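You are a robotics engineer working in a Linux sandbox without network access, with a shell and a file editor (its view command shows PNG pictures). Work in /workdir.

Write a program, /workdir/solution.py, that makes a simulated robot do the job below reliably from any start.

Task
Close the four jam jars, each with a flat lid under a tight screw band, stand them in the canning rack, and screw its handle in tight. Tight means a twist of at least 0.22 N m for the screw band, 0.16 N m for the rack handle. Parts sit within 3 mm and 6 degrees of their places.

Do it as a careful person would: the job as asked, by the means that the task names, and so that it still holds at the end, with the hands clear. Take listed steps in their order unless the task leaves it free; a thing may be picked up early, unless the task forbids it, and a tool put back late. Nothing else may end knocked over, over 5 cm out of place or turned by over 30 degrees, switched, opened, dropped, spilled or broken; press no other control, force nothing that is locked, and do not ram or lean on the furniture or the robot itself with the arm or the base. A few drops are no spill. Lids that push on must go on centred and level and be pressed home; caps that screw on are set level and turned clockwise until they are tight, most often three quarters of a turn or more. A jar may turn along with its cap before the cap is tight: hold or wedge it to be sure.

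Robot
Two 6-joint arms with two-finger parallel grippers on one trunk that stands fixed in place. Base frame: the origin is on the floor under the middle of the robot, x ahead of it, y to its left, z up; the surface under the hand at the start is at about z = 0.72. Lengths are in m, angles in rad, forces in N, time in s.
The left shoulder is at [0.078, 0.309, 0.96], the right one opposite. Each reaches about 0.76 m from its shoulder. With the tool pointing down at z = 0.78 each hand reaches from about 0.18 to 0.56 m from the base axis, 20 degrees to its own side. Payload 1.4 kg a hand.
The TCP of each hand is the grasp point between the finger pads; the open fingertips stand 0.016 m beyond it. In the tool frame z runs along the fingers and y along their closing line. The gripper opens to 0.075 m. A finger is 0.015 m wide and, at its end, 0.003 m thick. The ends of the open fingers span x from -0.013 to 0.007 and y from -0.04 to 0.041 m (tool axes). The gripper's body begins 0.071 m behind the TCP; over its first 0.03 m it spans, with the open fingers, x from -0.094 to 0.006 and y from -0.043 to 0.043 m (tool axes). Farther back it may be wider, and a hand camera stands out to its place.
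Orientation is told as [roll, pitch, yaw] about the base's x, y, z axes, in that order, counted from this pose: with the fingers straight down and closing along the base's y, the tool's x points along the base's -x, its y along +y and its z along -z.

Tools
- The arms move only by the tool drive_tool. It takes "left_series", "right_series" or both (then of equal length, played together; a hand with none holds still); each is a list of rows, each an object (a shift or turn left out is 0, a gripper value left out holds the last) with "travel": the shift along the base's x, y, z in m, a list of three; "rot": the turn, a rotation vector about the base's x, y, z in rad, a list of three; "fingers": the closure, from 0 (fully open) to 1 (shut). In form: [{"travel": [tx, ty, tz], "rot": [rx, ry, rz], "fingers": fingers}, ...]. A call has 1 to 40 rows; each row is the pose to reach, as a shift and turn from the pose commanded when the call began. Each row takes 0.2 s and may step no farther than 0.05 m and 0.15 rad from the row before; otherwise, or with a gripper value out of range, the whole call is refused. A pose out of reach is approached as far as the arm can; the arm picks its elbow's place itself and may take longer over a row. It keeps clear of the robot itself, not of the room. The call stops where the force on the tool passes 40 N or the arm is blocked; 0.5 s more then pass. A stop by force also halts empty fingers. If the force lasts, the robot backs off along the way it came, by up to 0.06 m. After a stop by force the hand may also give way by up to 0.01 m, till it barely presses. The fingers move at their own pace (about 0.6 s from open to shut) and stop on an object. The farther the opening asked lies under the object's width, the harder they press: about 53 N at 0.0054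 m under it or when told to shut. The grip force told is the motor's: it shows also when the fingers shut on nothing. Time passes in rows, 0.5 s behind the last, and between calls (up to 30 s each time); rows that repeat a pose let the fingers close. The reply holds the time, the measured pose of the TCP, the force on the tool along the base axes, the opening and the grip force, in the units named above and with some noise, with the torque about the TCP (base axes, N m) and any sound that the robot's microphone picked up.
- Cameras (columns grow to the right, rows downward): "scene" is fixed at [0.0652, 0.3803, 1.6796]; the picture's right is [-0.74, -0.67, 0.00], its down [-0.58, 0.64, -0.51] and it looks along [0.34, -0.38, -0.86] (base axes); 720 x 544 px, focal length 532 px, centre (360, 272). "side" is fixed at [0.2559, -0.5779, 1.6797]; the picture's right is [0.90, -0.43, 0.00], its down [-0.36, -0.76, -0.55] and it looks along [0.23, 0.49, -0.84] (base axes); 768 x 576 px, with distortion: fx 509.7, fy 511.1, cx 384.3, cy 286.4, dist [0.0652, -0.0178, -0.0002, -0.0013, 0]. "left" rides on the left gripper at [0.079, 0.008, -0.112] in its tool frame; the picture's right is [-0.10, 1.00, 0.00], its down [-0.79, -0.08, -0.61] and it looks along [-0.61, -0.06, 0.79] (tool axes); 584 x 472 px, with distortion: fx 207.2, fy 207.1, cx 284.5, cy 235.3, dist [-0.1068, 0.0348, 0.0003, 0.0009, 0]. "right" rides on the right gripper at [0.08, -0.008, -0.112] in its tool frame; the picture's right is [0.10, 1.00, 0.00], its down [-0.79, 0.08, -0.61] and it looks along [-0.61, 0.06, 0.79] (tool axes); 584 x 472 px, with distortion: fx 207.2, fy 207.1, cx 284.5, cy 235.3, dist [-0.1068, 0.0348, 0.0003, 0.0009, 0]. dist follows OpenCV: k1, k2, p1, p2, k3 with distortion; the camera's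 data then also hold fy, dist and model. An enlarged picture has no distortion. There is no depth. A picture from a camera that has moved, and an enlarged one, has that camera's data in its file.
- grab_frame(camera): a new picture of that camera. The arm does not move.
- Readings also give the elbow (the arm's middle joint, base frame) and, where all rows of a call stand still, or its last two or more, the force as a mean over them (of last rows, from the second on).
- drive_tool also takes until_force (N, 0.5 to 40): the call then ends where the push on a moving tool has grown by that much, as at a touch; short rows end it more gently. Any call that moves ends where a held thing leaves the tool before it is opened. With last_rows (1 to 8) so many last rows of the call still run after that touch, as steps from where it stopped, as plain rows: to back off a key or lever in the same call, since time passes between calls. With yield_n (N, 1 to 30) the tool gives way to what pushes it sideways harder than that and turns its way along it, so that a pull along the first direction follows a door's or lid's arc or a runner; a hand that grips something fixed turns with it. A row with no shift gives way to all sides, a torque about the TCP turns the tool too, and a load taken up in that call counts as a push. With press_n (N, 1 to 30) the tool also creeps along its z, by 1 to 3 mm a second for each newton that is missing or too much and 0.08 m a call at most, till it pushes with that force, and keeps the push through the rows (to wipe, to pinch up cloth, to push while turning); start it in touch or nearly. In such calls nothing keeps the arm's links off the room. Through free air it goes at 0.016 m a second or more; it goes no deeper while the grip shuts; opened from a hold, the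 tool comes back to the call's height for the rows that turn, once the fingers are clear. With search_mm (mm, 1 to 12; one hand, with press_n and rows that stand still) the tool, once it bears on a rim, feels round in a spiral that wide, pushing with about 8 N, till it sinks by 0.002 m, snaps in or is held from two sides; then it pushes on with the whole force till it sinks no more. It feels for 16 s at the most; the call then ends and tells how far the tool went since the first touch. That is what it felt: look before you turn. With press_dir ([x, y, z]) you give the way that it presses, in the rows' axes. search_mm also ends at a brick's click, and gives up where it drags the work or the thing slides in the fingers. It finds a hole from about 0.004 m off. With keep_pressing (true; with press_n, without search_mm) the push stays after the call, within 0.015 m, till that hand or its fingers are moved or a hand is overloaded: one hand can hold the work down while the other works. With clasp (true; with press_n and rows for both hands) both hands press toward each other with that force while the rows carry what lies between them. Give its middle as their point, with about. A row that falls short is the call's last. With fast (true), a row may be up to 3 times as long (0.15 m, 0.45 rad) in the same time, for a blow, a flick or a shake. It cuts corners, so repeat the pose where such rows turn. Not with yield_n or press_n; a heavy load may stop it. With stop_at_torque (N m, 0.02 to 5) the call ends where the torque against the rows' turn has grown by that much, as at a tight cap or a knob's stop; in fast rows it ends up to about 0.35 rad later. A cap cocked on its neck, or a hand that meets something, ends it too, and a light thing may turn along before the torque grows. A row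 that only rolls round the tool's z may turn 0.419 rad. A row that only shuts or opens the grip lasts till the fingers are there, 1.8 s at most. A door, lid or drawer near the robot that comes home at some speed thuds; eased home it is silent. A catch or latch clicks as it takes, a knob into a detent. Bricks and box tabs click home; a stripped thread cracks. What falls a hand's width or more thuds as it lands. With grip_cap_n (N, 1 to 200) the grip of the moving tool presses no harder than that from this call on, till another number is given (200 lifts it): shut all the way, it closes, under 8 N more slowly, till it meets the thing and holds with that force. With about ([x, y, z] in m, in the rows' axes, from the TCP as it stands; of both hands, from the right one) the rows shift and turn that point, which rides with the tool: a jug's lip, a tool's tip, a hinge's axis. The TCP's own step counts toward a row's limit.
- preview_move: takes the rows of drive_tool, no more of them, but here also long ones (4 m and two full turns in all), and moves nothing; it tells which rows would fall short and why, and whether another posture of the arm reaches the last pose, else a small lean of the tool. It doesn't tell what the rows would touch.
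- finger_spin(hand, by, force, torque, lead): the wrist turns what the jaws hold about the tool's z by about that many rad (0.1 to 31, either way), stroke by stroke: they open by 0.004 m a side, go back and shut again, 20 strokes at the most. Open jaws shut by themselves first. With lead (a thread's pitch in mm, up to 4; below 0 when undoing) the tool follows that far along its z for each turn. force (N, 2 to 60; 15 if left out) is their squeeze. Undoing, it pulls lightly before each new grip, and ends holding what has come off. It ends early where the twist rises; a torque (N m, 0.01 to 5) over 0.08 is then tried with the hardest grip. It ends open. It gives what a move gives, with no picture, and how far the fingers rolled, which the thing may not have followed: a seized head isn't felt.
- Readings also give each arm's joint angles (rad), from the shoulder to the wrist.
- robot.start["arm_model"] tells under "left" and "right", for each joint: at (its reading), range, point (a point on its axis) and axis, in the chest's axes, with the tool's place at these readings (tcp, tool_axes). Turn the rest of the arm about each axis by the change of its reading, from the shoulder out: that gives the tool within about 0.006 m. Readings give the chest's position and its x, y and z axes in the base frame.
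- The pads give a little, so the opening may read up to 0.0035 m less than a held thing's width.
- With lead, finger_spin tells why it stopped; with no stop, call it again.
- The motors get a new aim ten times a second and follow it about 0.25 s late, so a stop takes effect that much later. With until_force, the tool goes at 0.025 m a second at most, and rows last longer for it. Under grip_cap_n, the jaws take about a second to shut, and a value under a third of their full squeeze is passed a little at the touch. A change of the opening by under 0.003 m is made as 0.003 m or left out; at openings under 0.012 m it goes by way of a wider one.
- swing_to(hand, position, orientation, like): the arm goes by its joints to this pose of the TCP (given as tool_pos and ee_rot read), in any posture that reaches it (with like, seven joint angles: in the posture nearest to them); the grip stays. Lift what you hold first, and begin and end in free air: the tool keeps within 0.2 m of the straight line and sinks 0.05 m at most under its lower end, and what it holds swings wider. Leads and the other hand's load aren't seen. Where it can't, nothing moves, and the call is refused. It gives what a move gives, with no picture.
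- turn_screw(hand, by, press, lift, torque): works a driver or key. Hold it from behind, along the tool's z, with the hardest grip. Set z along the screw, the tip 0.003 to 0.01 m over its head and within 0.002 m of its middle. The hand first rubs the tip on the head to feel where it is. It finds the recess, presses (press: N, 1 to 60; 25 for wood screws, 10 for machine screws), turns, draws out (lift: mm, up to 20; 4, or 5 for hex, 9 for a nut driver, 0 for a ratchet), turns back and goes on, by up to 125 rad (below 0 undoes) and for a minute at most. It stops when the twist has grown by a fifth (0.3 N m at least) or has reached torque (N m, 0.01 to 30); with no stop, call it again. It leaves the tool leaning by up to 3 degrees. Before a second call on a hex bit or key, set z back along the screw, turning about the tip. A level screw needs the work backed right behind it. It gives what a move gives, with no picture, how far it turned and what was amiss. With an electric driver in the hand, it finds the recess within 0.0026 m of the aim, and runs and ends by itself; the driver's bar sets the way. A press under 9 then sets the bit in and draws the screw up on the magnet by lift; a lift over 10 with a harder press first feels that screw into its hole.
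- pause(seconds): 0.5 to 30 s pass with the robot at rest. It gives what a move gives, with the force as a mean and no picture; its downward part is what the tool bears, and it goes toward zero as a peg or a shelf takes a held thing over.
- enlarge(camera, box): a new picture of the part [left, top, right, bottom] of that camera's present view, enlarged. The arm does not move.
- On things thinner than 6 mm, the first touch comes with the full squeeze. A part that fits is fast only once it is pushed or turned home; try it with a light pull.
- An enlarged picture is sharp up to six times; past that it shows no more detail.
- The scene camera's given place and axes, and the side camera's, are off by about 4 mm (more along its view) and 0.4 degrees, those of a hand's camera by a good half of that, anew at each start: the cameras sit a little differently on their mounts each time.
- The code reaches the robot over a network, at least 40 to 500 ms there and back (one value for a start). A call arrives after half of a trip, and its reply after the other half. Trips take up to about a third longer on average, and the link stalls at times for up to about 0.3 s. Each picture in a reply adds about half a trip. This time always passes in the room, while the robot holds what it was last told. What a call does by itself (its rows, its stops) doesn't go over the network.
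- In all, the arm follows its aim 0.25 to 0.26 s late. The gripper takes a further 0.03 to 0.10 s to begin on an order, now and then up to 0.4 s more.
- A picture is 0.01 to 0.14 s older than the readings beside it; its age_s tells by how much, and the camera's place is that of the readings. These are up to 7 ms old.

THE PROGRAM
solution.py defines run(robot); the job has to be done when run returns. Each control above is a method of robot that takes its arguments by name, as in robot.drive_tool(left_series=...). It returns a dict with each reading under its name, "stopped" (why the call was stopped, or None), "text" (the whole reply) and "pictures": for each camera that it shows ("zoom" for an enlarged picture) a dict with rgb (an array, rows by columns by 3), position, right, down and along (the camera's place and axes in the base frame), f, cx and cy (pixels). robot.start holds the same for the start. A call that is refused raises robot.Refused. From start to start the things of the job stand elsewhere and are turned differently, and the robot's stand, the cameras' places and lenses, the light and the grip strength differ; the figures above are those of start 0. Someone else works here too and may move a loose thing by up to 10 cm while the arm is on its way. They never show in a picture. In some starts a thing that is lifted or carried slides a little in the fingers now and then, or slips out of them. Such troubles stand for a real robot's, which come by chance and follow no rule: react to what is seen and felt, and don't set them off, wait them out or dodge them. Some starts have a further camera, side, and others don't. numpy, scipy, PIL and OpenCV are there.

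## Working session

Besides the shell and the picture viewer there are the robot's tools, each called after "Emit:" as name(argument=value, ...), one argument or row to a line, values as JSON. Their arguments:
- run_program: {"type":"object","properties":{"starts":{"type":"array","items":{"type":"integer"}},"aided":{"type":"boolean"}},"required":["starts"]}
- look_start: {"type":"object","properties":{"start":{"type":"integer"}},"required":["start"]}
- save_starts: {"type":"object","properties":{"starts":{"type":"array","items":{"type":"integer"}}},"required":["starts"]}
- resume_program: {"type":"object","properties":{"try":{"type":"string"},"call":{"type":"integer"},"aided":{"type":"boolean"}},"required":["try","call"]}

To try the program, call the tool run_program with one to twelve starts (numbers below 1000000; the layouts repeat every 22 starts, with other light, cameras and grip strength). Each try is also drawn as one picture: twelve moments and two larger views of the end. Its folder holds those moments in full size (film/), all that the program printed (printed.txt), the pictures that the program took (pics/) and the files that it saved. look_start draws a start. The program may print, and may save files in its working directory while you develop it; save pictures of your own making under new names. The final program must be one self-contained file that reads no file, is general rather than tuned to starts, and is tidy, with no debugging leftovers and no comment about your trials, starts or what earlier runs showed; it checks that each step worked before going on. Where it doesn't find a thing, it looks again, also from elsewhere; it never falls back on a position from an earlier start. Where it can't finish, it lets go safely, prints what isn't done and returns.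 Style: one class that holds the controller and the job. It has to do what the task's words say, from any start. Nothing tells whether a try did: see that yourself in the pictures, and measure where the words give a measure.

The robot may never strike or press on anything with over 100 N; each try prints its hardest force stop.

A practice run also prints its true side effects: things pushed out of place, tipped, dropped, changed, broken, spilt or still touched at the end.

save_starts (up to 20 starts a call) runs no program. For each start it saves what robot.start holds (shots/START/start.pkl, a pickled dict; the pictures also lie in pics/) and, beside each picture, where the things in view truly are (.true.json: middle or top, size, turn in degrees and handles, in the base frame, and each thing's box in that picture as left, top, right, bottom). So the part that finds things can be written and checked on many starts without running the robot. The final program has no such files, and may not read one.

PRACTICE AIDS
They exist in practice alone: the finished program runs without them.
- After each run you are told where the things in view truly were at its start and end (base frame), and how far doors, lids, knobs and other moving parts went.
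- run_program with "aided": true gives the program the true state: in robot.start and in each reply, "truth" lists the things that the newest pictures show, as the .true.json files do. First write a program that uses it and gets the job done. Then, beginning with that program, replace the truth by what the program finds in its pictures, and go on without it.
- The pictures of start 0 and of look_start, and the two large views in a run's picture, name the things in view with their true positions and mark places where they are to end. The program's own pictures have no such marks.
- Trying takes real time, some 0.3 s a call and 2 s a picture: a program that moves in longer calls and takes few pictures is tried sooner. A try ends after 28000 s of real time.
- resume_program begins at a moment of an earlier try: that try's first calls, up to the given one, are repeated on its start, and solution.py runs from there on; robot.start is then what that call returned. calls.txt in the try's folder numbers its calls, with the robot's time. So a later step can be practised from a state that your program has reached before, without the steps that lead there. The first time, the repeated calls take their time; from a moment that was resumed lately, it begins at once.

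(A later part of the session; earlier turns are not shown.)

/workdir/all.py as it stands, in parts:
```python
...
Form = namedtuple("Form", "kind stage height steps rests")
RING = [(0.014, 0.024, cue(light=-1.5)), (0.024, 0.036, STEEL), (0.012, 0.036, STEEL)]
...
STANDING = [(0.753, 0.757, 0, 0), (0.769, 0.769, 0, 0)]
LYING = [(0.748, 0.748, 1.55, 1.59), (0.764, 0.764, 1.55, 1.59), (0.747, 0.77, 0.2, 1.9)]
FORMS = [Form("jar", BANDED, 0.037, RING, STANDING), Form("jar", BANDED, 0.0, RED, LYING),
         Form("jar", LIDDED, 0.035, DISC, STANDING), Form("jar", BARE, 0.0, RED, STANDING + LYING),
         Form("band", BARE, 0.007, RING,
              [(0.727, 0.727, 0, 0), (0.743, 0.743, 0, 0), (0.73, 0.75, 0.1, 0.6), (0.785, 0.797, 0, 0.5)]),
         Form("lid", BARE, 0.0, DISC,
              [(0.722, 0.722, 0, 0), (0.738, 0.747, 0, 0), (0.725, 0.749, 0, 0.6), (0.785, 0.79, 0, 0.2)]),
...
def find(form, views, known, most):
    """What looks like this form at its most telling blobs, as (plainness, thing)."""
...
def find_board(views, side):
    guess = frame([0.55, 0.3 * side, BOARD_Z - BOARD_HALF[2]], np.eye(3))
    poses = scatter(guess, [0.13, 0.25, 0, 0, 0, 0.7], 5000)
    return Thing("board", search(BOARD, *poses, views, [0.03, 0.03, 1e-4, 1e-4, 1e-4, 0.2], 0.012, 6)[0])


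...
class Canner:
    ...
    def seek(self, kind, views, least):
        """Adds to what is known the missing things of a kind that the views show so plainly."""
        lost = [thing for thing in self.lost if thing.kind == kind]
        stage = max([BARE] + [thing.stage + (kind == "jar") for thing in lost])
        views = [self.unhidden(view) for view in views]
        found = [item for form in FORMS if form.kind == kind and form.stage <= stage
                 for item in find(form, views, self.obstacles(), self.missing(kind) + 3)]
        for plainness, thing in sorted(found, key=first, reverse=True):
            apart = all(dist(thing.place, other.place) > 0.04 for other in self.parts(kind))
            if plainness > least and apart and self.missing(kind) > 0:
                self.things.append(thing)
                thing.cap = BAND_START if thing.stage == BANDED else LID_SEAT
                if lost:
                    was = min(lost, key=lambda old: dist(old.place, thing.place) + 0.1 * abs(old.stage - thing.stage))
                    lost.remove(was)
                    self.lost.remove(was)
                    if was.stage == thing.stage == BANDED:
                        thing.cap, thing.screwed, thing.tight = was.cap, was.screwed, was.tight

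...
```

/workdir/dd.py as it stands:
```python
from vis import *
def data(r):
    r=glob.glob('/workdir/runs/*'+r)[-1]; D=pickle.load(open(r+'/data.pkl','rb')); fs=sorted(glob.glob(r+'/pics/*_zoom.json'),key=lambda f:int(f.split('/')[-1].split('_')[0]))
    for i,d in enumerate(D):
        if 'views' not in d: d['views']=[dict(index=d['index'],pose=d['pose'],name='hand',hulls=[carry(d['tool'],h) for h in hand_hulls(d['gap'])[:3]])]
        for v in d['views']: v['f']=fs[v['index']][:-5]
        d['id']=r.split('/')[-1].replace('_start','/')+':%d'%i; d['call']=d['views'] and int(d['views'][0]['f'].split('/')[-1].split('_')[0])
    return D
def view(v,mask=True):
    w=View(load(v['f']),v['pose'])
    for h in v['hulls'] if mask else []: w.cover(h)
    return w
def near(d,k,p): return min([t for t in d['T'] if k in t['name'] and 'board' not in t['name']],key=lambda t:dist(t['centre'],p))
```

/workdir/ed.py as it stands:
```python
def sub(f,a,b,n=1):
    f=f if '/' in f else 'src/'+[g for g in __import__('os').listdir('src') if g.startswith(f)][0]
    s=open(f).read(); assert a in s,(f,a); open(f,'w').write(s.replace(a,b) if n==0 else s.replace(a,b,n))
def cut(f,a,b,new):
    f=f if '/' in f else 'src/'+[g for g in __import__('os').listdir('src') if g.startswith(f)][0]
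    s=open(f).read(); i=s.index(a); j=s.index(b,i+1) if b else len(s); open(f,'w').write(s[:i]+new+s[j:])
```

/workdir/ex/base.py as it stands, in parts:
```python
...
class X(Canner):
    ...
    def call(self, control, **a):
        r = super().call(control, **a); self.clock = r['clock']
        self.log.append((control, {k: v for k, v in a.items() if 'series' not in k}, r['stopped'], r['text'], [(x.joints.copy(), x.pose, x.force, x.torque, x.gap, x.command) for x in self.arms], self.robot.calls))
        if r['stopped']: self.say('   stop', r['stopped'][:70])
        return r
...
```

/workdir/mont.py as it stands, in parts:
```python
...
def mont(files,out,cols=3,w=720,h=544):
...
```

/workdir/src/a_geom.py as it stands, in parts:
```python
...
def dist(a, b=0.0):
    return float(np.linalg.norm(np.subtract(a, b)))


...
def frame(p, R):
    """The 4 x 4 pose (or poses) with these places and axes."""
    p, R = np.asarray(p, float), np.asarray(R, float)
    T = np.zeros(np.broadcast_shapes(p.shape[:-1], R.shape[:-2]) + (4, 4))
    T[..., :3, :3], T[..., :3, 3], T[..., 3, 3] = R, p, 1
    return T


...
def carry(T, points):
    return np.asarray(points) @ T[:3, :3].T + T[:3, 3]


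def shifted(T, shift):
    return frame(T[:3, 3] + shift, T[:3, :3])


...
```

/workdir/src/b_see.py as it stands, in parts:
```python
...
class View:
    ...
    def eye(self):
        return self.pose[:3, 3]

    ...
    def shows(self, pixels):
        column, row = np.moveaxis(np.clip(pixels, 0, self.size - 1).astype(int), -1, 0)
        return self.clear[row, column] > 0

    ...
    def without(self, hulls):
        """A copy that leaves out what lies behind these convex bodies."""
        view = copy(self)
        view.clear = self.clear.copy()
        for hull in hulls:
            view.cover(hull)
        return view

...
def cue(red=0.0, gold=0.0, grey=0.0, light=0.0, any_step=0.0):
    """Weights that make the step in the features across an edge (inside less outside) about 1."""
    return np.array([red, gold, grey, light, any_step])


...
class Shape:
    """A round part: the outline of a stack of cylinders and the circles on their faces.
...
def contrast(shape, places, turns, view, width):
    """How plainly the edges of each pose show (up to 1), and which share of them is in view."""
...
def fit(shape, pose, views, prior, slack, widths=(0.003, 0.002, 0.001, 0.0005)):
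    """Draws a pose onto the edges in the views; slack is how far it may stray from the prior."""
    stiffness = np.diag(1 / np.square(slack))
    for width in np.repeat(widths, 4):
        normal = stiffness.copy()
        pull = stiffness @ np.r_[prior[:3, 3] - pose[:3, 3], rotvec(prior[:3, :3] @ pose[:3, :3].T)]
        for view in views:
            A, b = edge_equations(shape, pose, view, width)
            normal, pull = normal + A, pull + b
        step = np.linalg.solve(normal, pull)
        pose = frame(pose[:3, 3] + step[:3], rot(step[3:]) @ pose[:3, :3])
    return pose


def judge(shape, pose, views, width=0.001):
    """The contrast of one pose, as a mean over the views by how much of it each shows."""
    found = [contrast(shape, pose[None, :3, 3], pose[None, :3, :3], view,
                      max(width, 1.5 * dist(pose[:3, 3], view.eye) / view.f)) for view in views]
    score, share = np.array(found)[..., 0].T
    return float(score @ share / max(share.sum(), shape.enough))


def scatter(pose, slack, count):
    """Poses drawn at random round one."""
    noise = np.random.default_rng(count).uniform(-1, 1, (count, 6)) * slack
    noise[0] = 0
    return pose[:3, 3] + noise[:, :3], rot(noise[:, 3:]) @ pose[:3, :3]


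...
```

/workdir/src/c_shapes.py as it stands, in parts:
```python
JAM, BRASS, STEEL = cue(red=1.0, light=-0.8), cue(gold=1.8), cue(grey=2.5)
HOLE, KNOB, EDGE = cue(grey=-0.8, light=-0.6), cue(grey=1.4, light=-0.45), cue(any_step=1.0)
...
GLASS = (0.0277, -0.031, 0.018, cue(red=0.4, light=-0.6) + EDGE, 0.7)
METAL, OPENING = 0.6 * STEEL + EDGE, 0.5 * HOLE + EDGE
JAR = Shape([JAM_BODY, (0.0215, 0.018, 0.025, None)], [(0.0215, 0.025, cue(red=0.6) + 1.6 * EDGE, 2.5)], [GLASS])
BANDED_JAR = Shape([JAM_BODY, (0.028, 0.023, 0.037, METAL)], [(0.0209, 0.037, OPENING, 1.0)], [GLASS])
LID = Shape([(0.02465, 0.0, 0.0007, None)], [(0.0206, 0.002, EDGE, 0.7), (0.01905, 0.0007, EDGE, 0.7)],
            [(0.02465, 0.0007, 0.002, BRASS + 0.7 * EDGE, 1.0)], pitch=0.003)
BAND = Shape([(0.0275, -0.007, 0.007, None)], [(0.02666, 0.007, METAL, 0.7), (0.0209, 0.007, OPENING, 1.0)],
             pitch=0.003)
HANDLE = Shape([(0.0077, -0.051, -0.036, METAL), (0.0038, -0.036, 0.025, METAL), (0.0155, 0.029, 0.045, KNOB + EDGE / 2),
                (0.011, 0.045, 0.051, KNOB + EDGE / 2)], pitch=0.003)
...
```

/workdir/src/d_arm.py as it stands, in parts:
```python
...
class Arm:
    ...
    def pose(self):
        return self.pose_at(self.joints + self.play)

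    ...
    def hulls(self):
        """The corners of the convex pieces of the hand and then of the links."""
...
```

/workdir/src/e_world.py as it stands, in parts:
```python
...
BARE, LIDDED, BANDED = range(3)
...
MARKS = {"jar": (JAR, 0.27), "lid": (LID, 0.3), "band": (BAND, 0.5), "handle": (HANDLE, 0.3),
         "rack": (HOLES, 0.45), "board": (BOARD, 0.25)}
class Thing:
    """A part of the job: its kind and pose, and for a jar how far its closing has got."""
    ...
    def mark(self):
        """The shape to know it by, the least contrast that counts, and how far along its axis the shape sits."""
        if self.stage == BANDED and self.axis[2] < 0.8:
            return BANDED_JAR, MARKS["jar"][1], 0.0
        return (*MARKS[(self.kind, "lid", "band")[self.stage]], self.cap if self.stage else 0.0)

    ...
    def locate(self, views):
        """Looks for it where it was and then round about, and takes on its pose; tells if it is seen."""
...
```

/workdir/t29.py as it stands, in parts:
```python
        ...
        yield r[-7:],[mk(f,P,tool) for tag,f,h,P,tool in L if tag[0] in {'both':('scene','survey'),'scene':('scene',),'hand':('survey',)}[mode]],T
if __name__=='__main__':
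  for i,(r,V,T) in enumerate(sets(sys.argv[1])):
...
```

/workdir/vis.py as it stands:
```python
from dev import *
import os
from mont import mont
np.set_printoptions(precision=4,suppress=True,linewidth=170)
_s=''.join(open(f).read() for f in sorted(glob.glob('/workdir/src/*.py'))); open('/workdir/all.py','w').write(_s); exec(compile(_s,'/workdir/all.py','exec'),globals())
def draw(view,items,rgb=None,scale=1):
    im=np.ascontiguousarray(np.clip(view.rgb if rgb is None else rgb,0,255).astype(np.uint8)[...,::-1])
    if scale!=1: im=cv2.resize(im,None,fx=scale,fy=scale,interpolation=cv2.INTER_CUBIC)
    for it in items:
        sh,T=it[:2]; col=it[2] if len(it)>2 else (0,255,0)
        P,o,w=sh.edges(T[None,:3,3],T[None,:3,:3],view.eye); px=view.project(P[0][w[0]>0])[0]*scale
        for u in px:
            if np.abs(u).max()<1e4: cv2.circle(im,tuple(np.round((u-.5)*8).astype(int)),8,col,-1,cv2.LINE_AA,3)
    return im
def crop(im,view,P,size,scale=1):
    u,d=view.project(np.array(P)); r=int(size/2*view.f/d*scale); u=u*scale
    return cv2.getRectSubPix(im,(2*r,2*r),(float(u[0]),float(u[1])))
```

Emit:
resume_program(
  try="021_start54",
  call=838,
  aided=true,
)

```text
start 54: the program ran to its end; ended at 1427 s after 26 calls; force stops 0; side effects: none; picture: runs/023_start54/film.png
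truly, at the start (base frame, m): canning rack middle [0.43, -0.048, 0.737], turned 10.0 degrees; strawberry jam jar middle [0.7, -0.104, 0.753], turned -122.0 degrees; flat lid middle [0.558, 0.155, 0.747], turned -90.0 degrees; strawberry jam jar middle [0.591, 0.32, 0.769], turned 35.0 degrees; flat lid middle [0.558, 0.235, 0.747], turned -90.0 degrees; strawberry jam jar middle [0.7, -0.278, 0.769], turned 137.0 degrees; flat lid middle [0.558, -0.275, 0.747], turned -90.0 degrees; strawberry jam jar middle [0.66, -0.381, 0.769], turned -116.0 degrees; flat lid middle [0.558, -0.355, 0.747], turned -90.0 degrees; screw band middle [0.379, 0.118, 0.727], turned -85.0 degrees; screw band middle [0.434, 0.239, 0.743], turned -84.0 degrees; screw band middle [0.383, -0.251, 0.727], turned -162.0 degrees; screw band middle [0.386, -0.345, 0.727], turned 33.0 degrees; rack handle middle [0.518, -0.498, 0.743], turned -25.0 degrees; jam jar board middle [0.563, -0.35, 0.733], turned -90.0 degrees; yellow t-shirt middle [0.571, -0.701, 0.752], its own corners (two of the hem, then the upper outer ends) [[0.484, -0.709, 0.722], [0.557, -0.696, 0.721], [0.617, -0.8, 0.721], [0.513, -0.625, 0.721]], the middle of its top edge [0.659, -0.724, 0.722], 21% lying open
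truly, at the end (base frame, m): canning rack middle [0.43, -0.048, 0.737], turned 10.0 degrees; strawberry jam jar middle [0.466, 0.005, 0.758], turned -102.0 degrees; flat lid middle [0.379, -0.012, 0.791], turned -20.0 degrees; strawberry jam jar middle [0.378, -0.012, 0.758], turned -28.0 degrees; flat lid middle [0.466, 0.004, 0.791], turned -54.0 degrees; strawberry jam jar middle [0.394, -0.1, 0.758], turned -41.0 degrees; flat lid middle [0.393, -0.099, 0.791], turned -66.0 degrees; strawberry jam jar middle [0.48, -0.083, 0.758], turned 53.0 degrees; flat lid middle [0.479, -0.083, 0.791], turned -134.0 degrees; screw band middle [0.378, -0.012, 0.788], turned 127.0 degrees; screw band middle [0.466, 0.005, 0.788], turned 59.0 degrees; screw band middle [0.394, -0.1, 0.788], turned -129.0 degrees; screw band middle [0.48, -0.083, 0.788], turned -145.0 degrees; rack handle middle [0.43, -0.048, 0.787], turned -62.0 degrees; jam jar board middle [0.562, 0.231, 0.732], turned -90.0 degrees; jam jar board middle [0.563, -0.35, 0.733], turned -90.0 degrees
TROUBLE the handle isn't where it should be
```

```bash
cd /workdir; cat $(ls -d runs/* | tail -1)/log.txt
```

```text
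844 survey 6 views 2s missing [0, 0, 0, 0]
844 step 0 [3, 3, 3, 3]
846    sight handle  2.5 v1 moved 0.1 -1.7 -2.1  err 0.1 -1.7 -2.1 tilt 71/73
851    grasp right handle [ 0.518 -0.499  0.741] gap 30.6 lean 34 to axis -38
853    grip handle  1.2 slid 0.0 0.0 0.0 0.0deg err 0.1 1.4 -3.2 tilt 1/3
854    sight rack  2.0 v1 moved -0.1 0.8 -0.1  err -0.1 0.8
859    insert 4.2
864    sight handle  0.9 v3 moved 0.0 0.0 0.0  err -0.9 2.6 1.1 | rack 0.0 0.0 -50.0
864 !! the handle isn't where it should be @mount/sight/sight
```

```bash
cd /workdir; cat > sh.py <<'E'
# sh.py RUN call... : overlays of the records ending at these calls
import sys
from dd import *
def masked(d,v):
    w=view(v); p=d['found'][:3,3]
    return w.without(carry(P,h) for k,s,P in d['others'] if k not in('rack','board') and (d['kind']=='rack' or dist(w.eye,P[:3,3])<dist(w.eye,p)) for h in Thing(k,P,s).hulls())
def thing(d,pose):
    th=Thing(d['kind'],pose,d['stage']); th.cap=d['cap']; return th
def tile(d,v,size=360,zoom=.13):
    w=masked(d,v); th=thing(d,d['found']); sh,l,h=th.mark(); P=shifted(th.pose,h*th.axis); rgb=w.rgb*(.45+.55*w.clear[...,None])
    im=cv2.resize(crop(draw(w,[(sh,P)],rgb),w,P[:3,3],zoom),(size,size),interpolation=cv2.INTER_AREA)
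    cv2.putText(im,'%s %s %.2f'%(d['id'][4:].split(':')[0],d['end'],judge(sh,P,[w])/l),(3,14),0,.5,(0,255,255),1); return im
if __name__=='__main__':
    ims=[]
    for a in sys.argv[1:]:
        if not a.isdigit() or '_' in a: D=data(a); continue
        ims+=[tile(d,v) for d in D if d['end']==int(a) for v in d['views']]
    mont(ims,'v/a.png',min(4,len(ims)),360,360)
E
python3 - <<'E'
from ed import *
sub('./dd.py',"d['id']=","d['end']=d.get('call'); d['id']=")
E
python3 sh.py 023_start54 846 853 864
```

```text
(no output)
```

View /workdir/v/a.png

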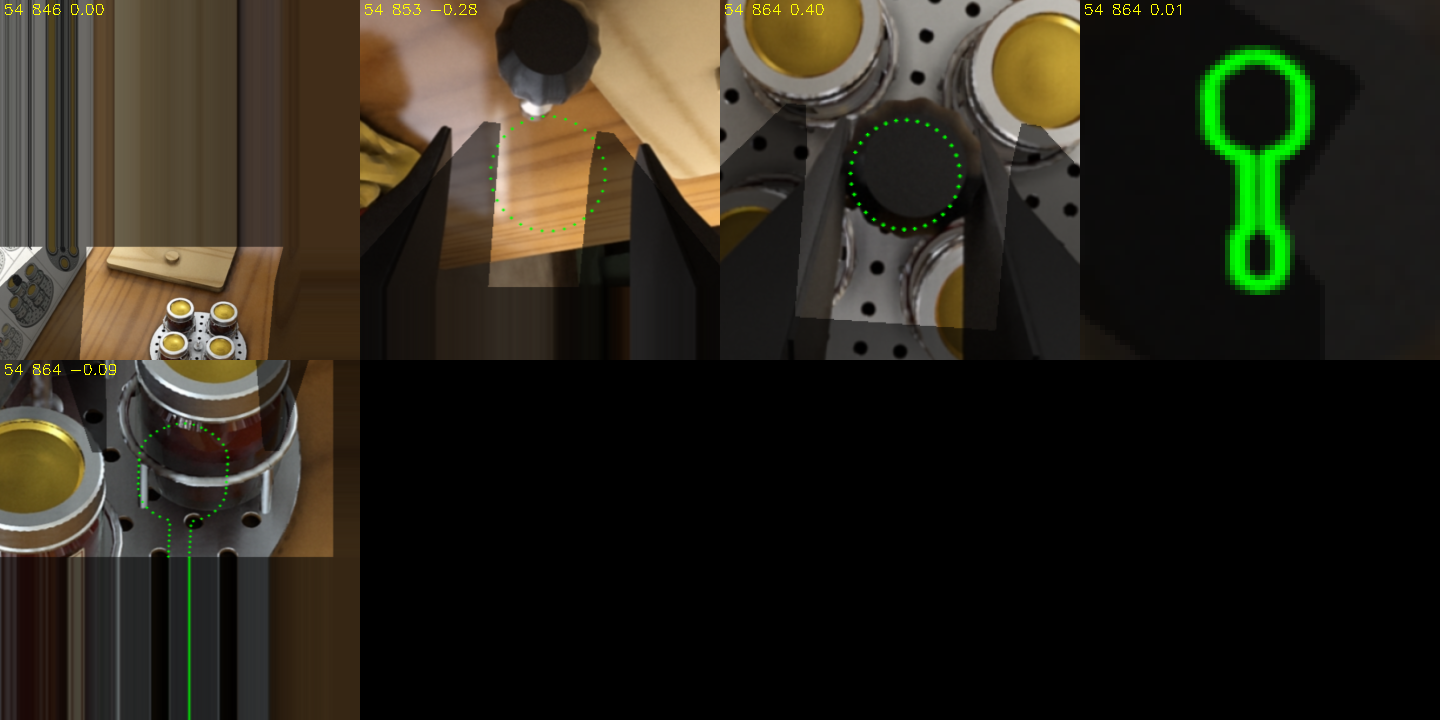

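```bash
cd /workdir; ls runs/023_start54/pics | grep json | tr '\n' ' '; python3 - <<'E'
from ed import *
sub('./dd.py',"""    for i,d in enumerate(D):
""","""    if fs and fs[0].split('/')[-1].startswith('000'): fs=fs[1:]
    for i,d in enumerate(D):
""")
E
python3 sh.py 023_start54 846 853 864
```

```text
898_zoom.json 899_zoom.json 900_zoom.json 901_zoom.json 902_zoom.json 903_zoom.json 904_zoom.json 906_zoom.json 913_zoom.json 914_zoom.json 922_zoom.json 923_zoom.json 924_zoom.json 
```

View /workdir/v/a.png

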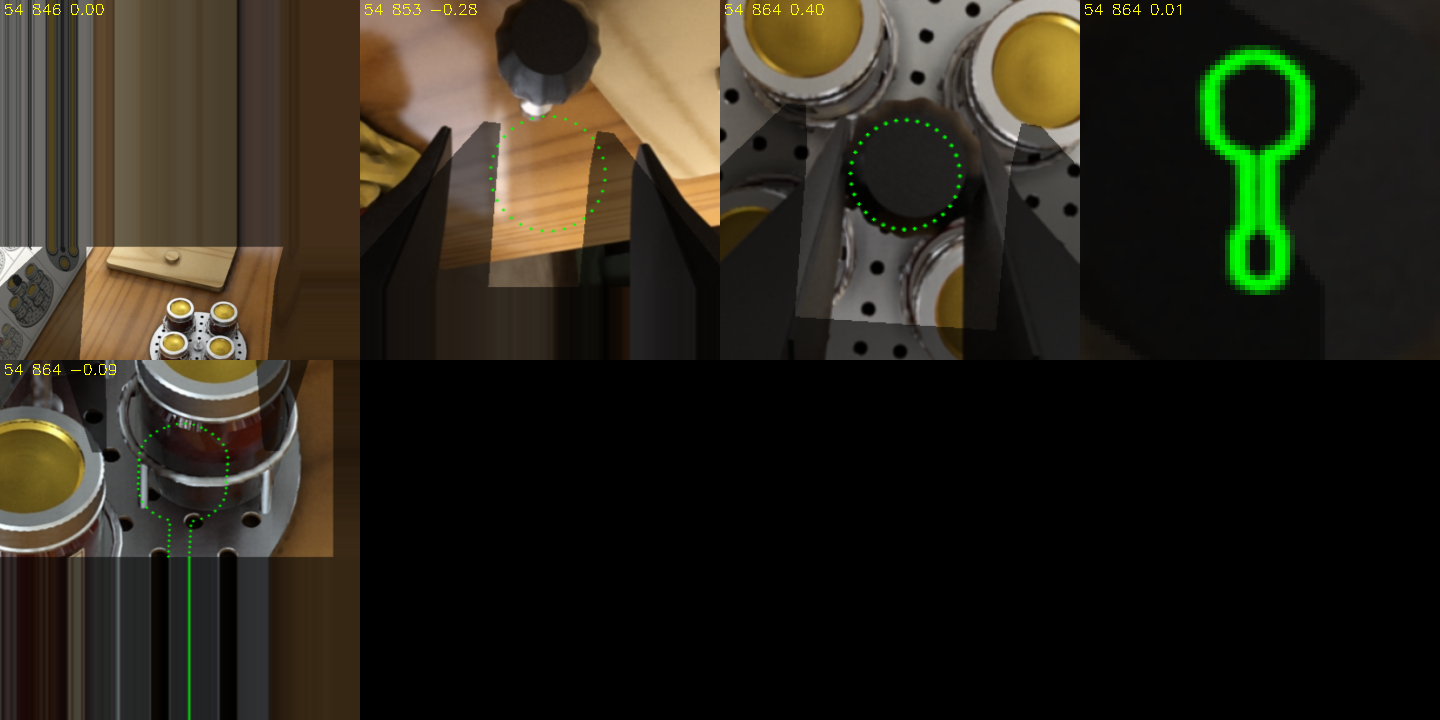

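```bash
cd /workdir; python3 - <<'E'
from ed import *
sub('./dd.py',"fs[0].split('/')[-1].startswith('000')","int(fs[0].split('/')[-1].split('_')[0])>60 and len(fs)>max(v['index'] for d in D for v in d['views'])+1")
E
python3 sh.py 023_start54 846 853 864
```

```text
(no output)
```

View /workdir/v/a.png

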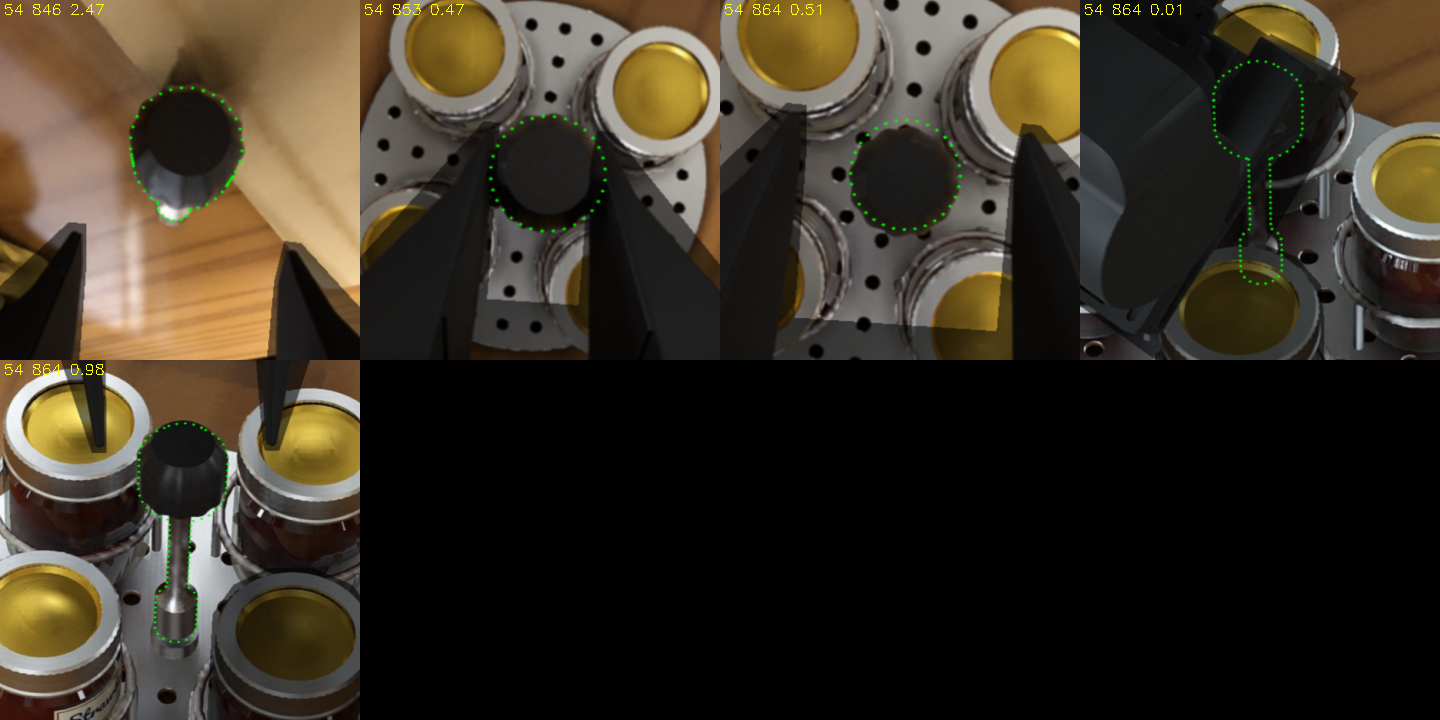

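```bash
cd /workdir; python3 - <<'E'
from ed import *
cut('c_','HANDLE = ','PLATE =','''HANDLE = Shape([(0.0077, -0.051, -0.036, METAL), (0.0038, -0.036, 0.025, METAL), (0.0149, 0.029, 0.045, BLACK),
                (0.011, 0.045, 0.051, BLACK)], pitch=0.003)
''')
sub('c_','METAL, OPENING = 0.6 * STEEL + EDGE, 0.5 * HOLE + EDGE','METAL, OPENING, BLACK = 0.6 * STEEL + EDGE, 0.5 * HOLE + EDGE, cue(grey=0.7, light=-0.7) + EDGE / 2')
sub('e_z','Form("jar", BANDED, 0.037, RING, STANDING)','Form("jar", BANDED, 0.037, CAP, STANDING)')
sub('e_z','RED = [','CAP = [(0.014, 0.025, BRASS), (0.024, 0.036, STEEL)]\nRED = [')
E
cat > t34.py <<'E'
from sh import *
for d in data('023_start54'):
    if d['kind']=='handle':
        th=thing(d,d['guess']); V=[masked(d,d['views'][0])]; ok=th.locate(V); print(d['tag'],ok,round(judge(HANDLE,th.pose,V)/.3,2),((th.place-near(d,'handle',th.place)['centre'])*1e3).round(1))
for r in sorted(glob.glob('runs/021*')):
  for d in [d for d in data(r.split('/')[1]) if d['tag']=='survey'][1::2]:
    V=[view(v) for v in d['views']]; B=[find_board(V,sd) for sd in (1,-1)]
    J=[t for t in d['T'] if 'jam jar' in t['name'] and 'board' not in t['name']]
    st=[sum(any(k in t['name'] and dist(t['centre'],j['centre'])<.045 for t in d['T']) for k in ('lid','band')) for j in J]
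    if not any(st): continue
    F=[find(f,V,B,9) for f in FORMS[:4]]; s=d['id']+' v%d'%len(V)
    for j,n in zip(J,st):
        s+=' | %d%s:'%(n,'T'*(j['tilt']>5))
        for f in F:
            c=[(p,dist(t.place,j['centre'])) for p,t in f if dist(t.place,j['centre'])<.04]; s+=' %.1f'%max(c)[0]+'(%d)'%(max(c)[1]*1e3)*(max(c)[1]>.006 and max(c)[0]>1) if c else ' -'
    s+=' || false '+' '.join('%.1f'%max([0]+[p for p,t in f if min(dist(t.place,j['centre']) for j in J)>.04]) for f in F)
    print(s,flush=True)
E
sed -i "s/'(%d)'%(max(c)\[1\]\*1e3)\*(max(c)\[1\]>.006 and max(c)\[0\]>1)/'(%d)'%(max(c)[1]*1e3)*int(max(c)[1]>.006 and max(c)[0]>1)/" t34.py; python3 t34.py
```

```text
sight True 2.76 [-3.5 -0.1  0.3]
held True 1.76 [-1.3  1.3  0.8]
sight True 1.82 [-0.5  0.5  3.5]
021/45:18 v6 | 1: 0.3 1.5(12) 0.8 1.3(11) | 0: - 1.6(15) - 2.3(6) | 0: - 1.0(15) - 2.1 | 0: 0.6 1.0 - 2.0 || false 0.6 0.8 1.1 1.2
021/45:65 v6 | 2: 1.4(11) 1.3(11) 1.2(8) 1.5(15) | 2: 1.2(13) 1.2(28) 1.0(8) 1.4(29) | 1: 0.3 0.8 1.4 1.5(6) | 0: 0.6 1.0 - 1.7 || false 0.5 0.8 1.1 1.1
021/50:54 v6 | 2: 1.0 0.8 1.2(6) 1.2(17) | 2: 1.0(30) 0.5 1.1(8) 0.8 | 1: - 0.7 0.5 1.0(10) | 0: - 0.9 - 1.4(8) || false 0.7 0.9 1.5 1.7
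021/50:81 v6 | 2: 1.0(14) 0.8 1.1(6) 1.6(18) | 2: 1.0(30) 0.5 1.1(8) 0.7 | 2: 0.9 0.9 0.6 1.3(8) | 1: 0.4 0.8 0.8 1.3(10) || false 0.4 0.8 0.7 1.8
021/50:85 v6 | 2: 1.0(14) 0.9 1.1(6) 1.1(31) | 2: 1.0(30) 0.6 1.1(7) 0.7 | 2: 0.9 0.9 0.7 1.3(8) | 1: 0.5 0.8 0.9 1.2(11) || false 0.4 0.8 0.6 1.8
021/50:89 v6 | 2: 1.0 0.9 1.1(6) 1.2(19) | 2: 1.0(30) 0.6 1.1(8) 0.7 | 2: 0.9 0.9 0.6 1.3(8) | 1: 0.5 0.8 0.7 1.3(10) || false 0.4 0.6 0.7 1.7
021/54:51 v6 | 2: 1.7 1.9 1.2 1.2 | 2: 1.8 0.8 1.3 1.4 | 1: 0.4 0.5 1.9 1.2 | 0: - 0.8 - 1.8 || false 0.7 1.0 1.0 1.5
021/62:22 v6 | 2: 1.0 0.4 1.1 - | 0: - 1.0(27) - 2.6 | 0: - 0.9 - 2.2 | 0: - 1.0 - 2.3 || false 0.8 0.7 1.0 0.9
021/62:50 v6 | 2: 1.7 1.9 1.1 1.3 | 1: 0.5 - 2.0 1.4 | 0: - 0.9 - 2.2 | 0: - 1.0(6) - 2.3 || false 0.8 0.7 1.1 0.9
021/62:54 v6 | 2: 1.7 1.8 1.1 - | 1: 0.5 0.6 2.0 1.4 | 0: - 0.9 - 2.2 | 0: - 1.0(6) - 2.3 || false 0.8 0.6 1.0 1.1
021/62:58 v6 | 2: 1.7 1.6(7) 1.1 - | 1: 0.6 - 2.0 1.4 | 0: - 0.9 - 2.2 | 0: - 1.0 - 2.3 || false 0.8 0.7 1.0 0.9
021/64:54 v6 | 2: 1.7 1.5 1.2 1.3 | 2: 1.5 1.8 1.1 0.9 | 1: 0.4 0.8 2.1 1.2 | 0: - 0.8 - 2.0 || false 0.8 0.9 0.9 1.0
021/64:61 v6 | 2: 1.7 1.6 1.2 1.4 | 2: 1.5 1.8 1.1 1.3 | 0T: - 1.5 - 2.3 | 0: - 0.8 - 2.0 || false 0.8 0.9 0.9 1.2
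021/64:65 v6 | 2: 1.7 1.5 1.2 1.3 | 2: 1.5 1.8 1.1 0.9 | 0T: - 1.5 - 2.3 | 0: - 0.9 - 2.0 || false 0.8 0.8 0.9 0.9
021/64:69 v6 | 2: 1.7 1.6 1.2 1.3 | 2: 1.5 1.7 1.1 0.8 | 0T: - 1.5 - 2.3 | 0: - 0.8 - 2.0 || false 0.8 0.9 0.9 1.0
```

```bash
cd /workdir; python3 - <<'E'
from ed import *
cut('b_','def judge','def scatter','''def judge(shape, pose, views):
    """The contrast of one pose, as a mean over the views by how much of it each shows.

    As cameras disagree a little, each of several views may shift the pose by a few millimetres.
    """
    found = []
    for view in views:
        own = fit(shape, pose, [view], pose, [0.0004] * 3 + [1e-3] * 3, (0.002, 0.0007)) if len(views) > 1 else pose
        width = max(0.001, 1.5 * dist(pose[:3, 3], view.eye) / view.f)
        found.append(contrast(shape, own[None, :3, 3], own[None, :3, :3], view, width))
    score, share = np.array(found)[..., 0].T
    return float(score @ share / max(share.sum(), shape.enough))


''')
sub('b_','for width in np.repeat(widths, 4):','for width in np.repeat(widths, 3):')
sub('e_world','return BANDED_JAR, MARKS["jar"][1], 0.0','return BANDED_JAR, 0.32, 0.0')
sub('h_see','''sorted(found, key=first, reverse=True):''','''sorted(found, key=lambda item: -item[0] - 0.3 * item[1].stage):''')
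E
export OMP_NUM_THREADS=1; python3 t34.py > m1.txt & (python3 t29.py 21 0; python3 t29.py 21 1; python3 t29.py both 0); wait; head -10 m1.txt
```

```text
sight True 2.76 [-3.5 -0.1  0.3]
held True 1.76 [-1.3  1.3  0.8]
sight True 1.81 [-0.5  0.5  3.5]
021/45:18 v6 | 1: 0.3 1.3(13) 0.8 1.3(12) | 0: - 1.4(15) - 2.3(6) | 0: - 0.9 - 2.0 | 0: 0.6 0.8 - 2.0 || false 0.6 0.6 1.1 1.2
021/45:65 v6 | 2: 1.4(11) 1.1 1.2(8) 1.5(15) | 2: 1.2(13) 1.0 1.0(8) 1.4(29) | 1: 0.3 0.6 1.4 1.5(6) | 0: 0.6 0.8 - 1.9 || false 0.5 0.7 1.1 1.1
021/50:54 v6 | 2: 1.0 0.7 1.2(6) 1.1(32) | 2: 1.0(30) 0.4 1.1(9) 1.3(14) | 1: - 0.6 0.5 1.3(9) | 0: - 0.8 - 1.4(8) || false 0.7 0.7 1.5 1.7
021/50:81 v6 | 2: 1.0 0.9 1.1(6) 1.6(19) | 2: 1.0(30) 0.5 1.1(8) 0.7 | 2: 0.9 0.5 0.6 1.4(8) | 1: 0.4 0.7 0.9 1.3(10) || false 0.0 0.7 0.7 1.8
021/50:85 v6 | 2: 1.0 0.8 1.2(6) 1.1(20) | 2: 1.0(30) 0.5 1.1(6) - | 2: 0.9 0.5 0.6 1.4(8) | 1: 0.4 0.7 0.9 1.3(11) || false 0.0 0.6 0.5 1.7
021/50:89 v6 | 2: 1.0 0.8 1.2(6) 1.0(23) | 2: 1.0(30) 0.5 1.1(8) 0.7 | 2: 0.9 0.5 0.6 1.3(8) | 1: 0.4 0.8 0.7 1.3(9) || false 0.4 0.4 0.7 1.7
021/54:51 v6 | 2: 1.8 1.5 1.2 1.0(11) | 2: 1.8 0.7 1.3 1.3 | 1: 0.4 0.4 1.8 1.4 | 0: - 0.6 - 1.8 || false 0.7 0.8 1.0 1.6Traceback (most recent call last):
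  File "/workdir/t29.py", line 17, in <module>
    for b in B: s+=' B%d(%d)'%(judge(BOARD,b.pose,V,.002)*100,min([.099]+[dist(t['centre'][:2],b.place[:2]) for t in tt])*1e3)
                               ~~~~~^^^^^^^^^^^^^^^^^^^^^
TypeError: judge() takes 3 positional arguments but 4 were given
Traceback (most recent call last):
  File "/workdir/t29.py", line 17, in <module>
    for b in B: s+=' B%d(%d)'%(judge(BOARD,b.pose,V,.002)*100,min([.099]+[dist(t['centre'][:2],b.place[:2]) for t in tt])*1e3)
                               ~~~~~^^^^^^^^^^^^^^^^^^^^^
TypeError: judge() takes 3 positional arguments but 4 were given
Traceback (most recent call last):
  File "/workdir/t29.py", line 17, in <module>
    for b in B: s+=' B%d(%d)'%(judge(BOARD,b.pose,V,.002)*100,min([.099]+[dist(t['centre'][:2],b.place[:2]) for t in tt])*1e3)
                               ~~~~~^^^^^^^^^^^^^^^^^^^^^
TypeError: judge() takes 3 positional arguments but 4 were given
```

```bash
cd /workdir; sed -i 's/judge(BOARD,b.pose,V,.002)/judge(BOARD,b.pose,V)/' t29.py; cat > t35.py <<'E'
from sh import *
ims=[]
for r,i in (('021_start50',54),('021_start45',65)):
    d=data(r)[i]
    for v in d['views']:
        w=view(v); it=[]
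        for t in d['T']:
            k=[k for k in ('band','lid','jam jar') if k in t['name'] and 'board' not in t['name']]
            if k: it.append(({'band':BAND,'lid':LID,'jam jar':JAR}[k[0]],frame(t['centre'],np.eye(3))))
        ims.append(draw(w,it,w.rgb*(.5+.5*w.clear[...,None])))
mont(ims,'v/a.png',3,600,440)
E
python3 t35.py
```

```text
(no output)
```

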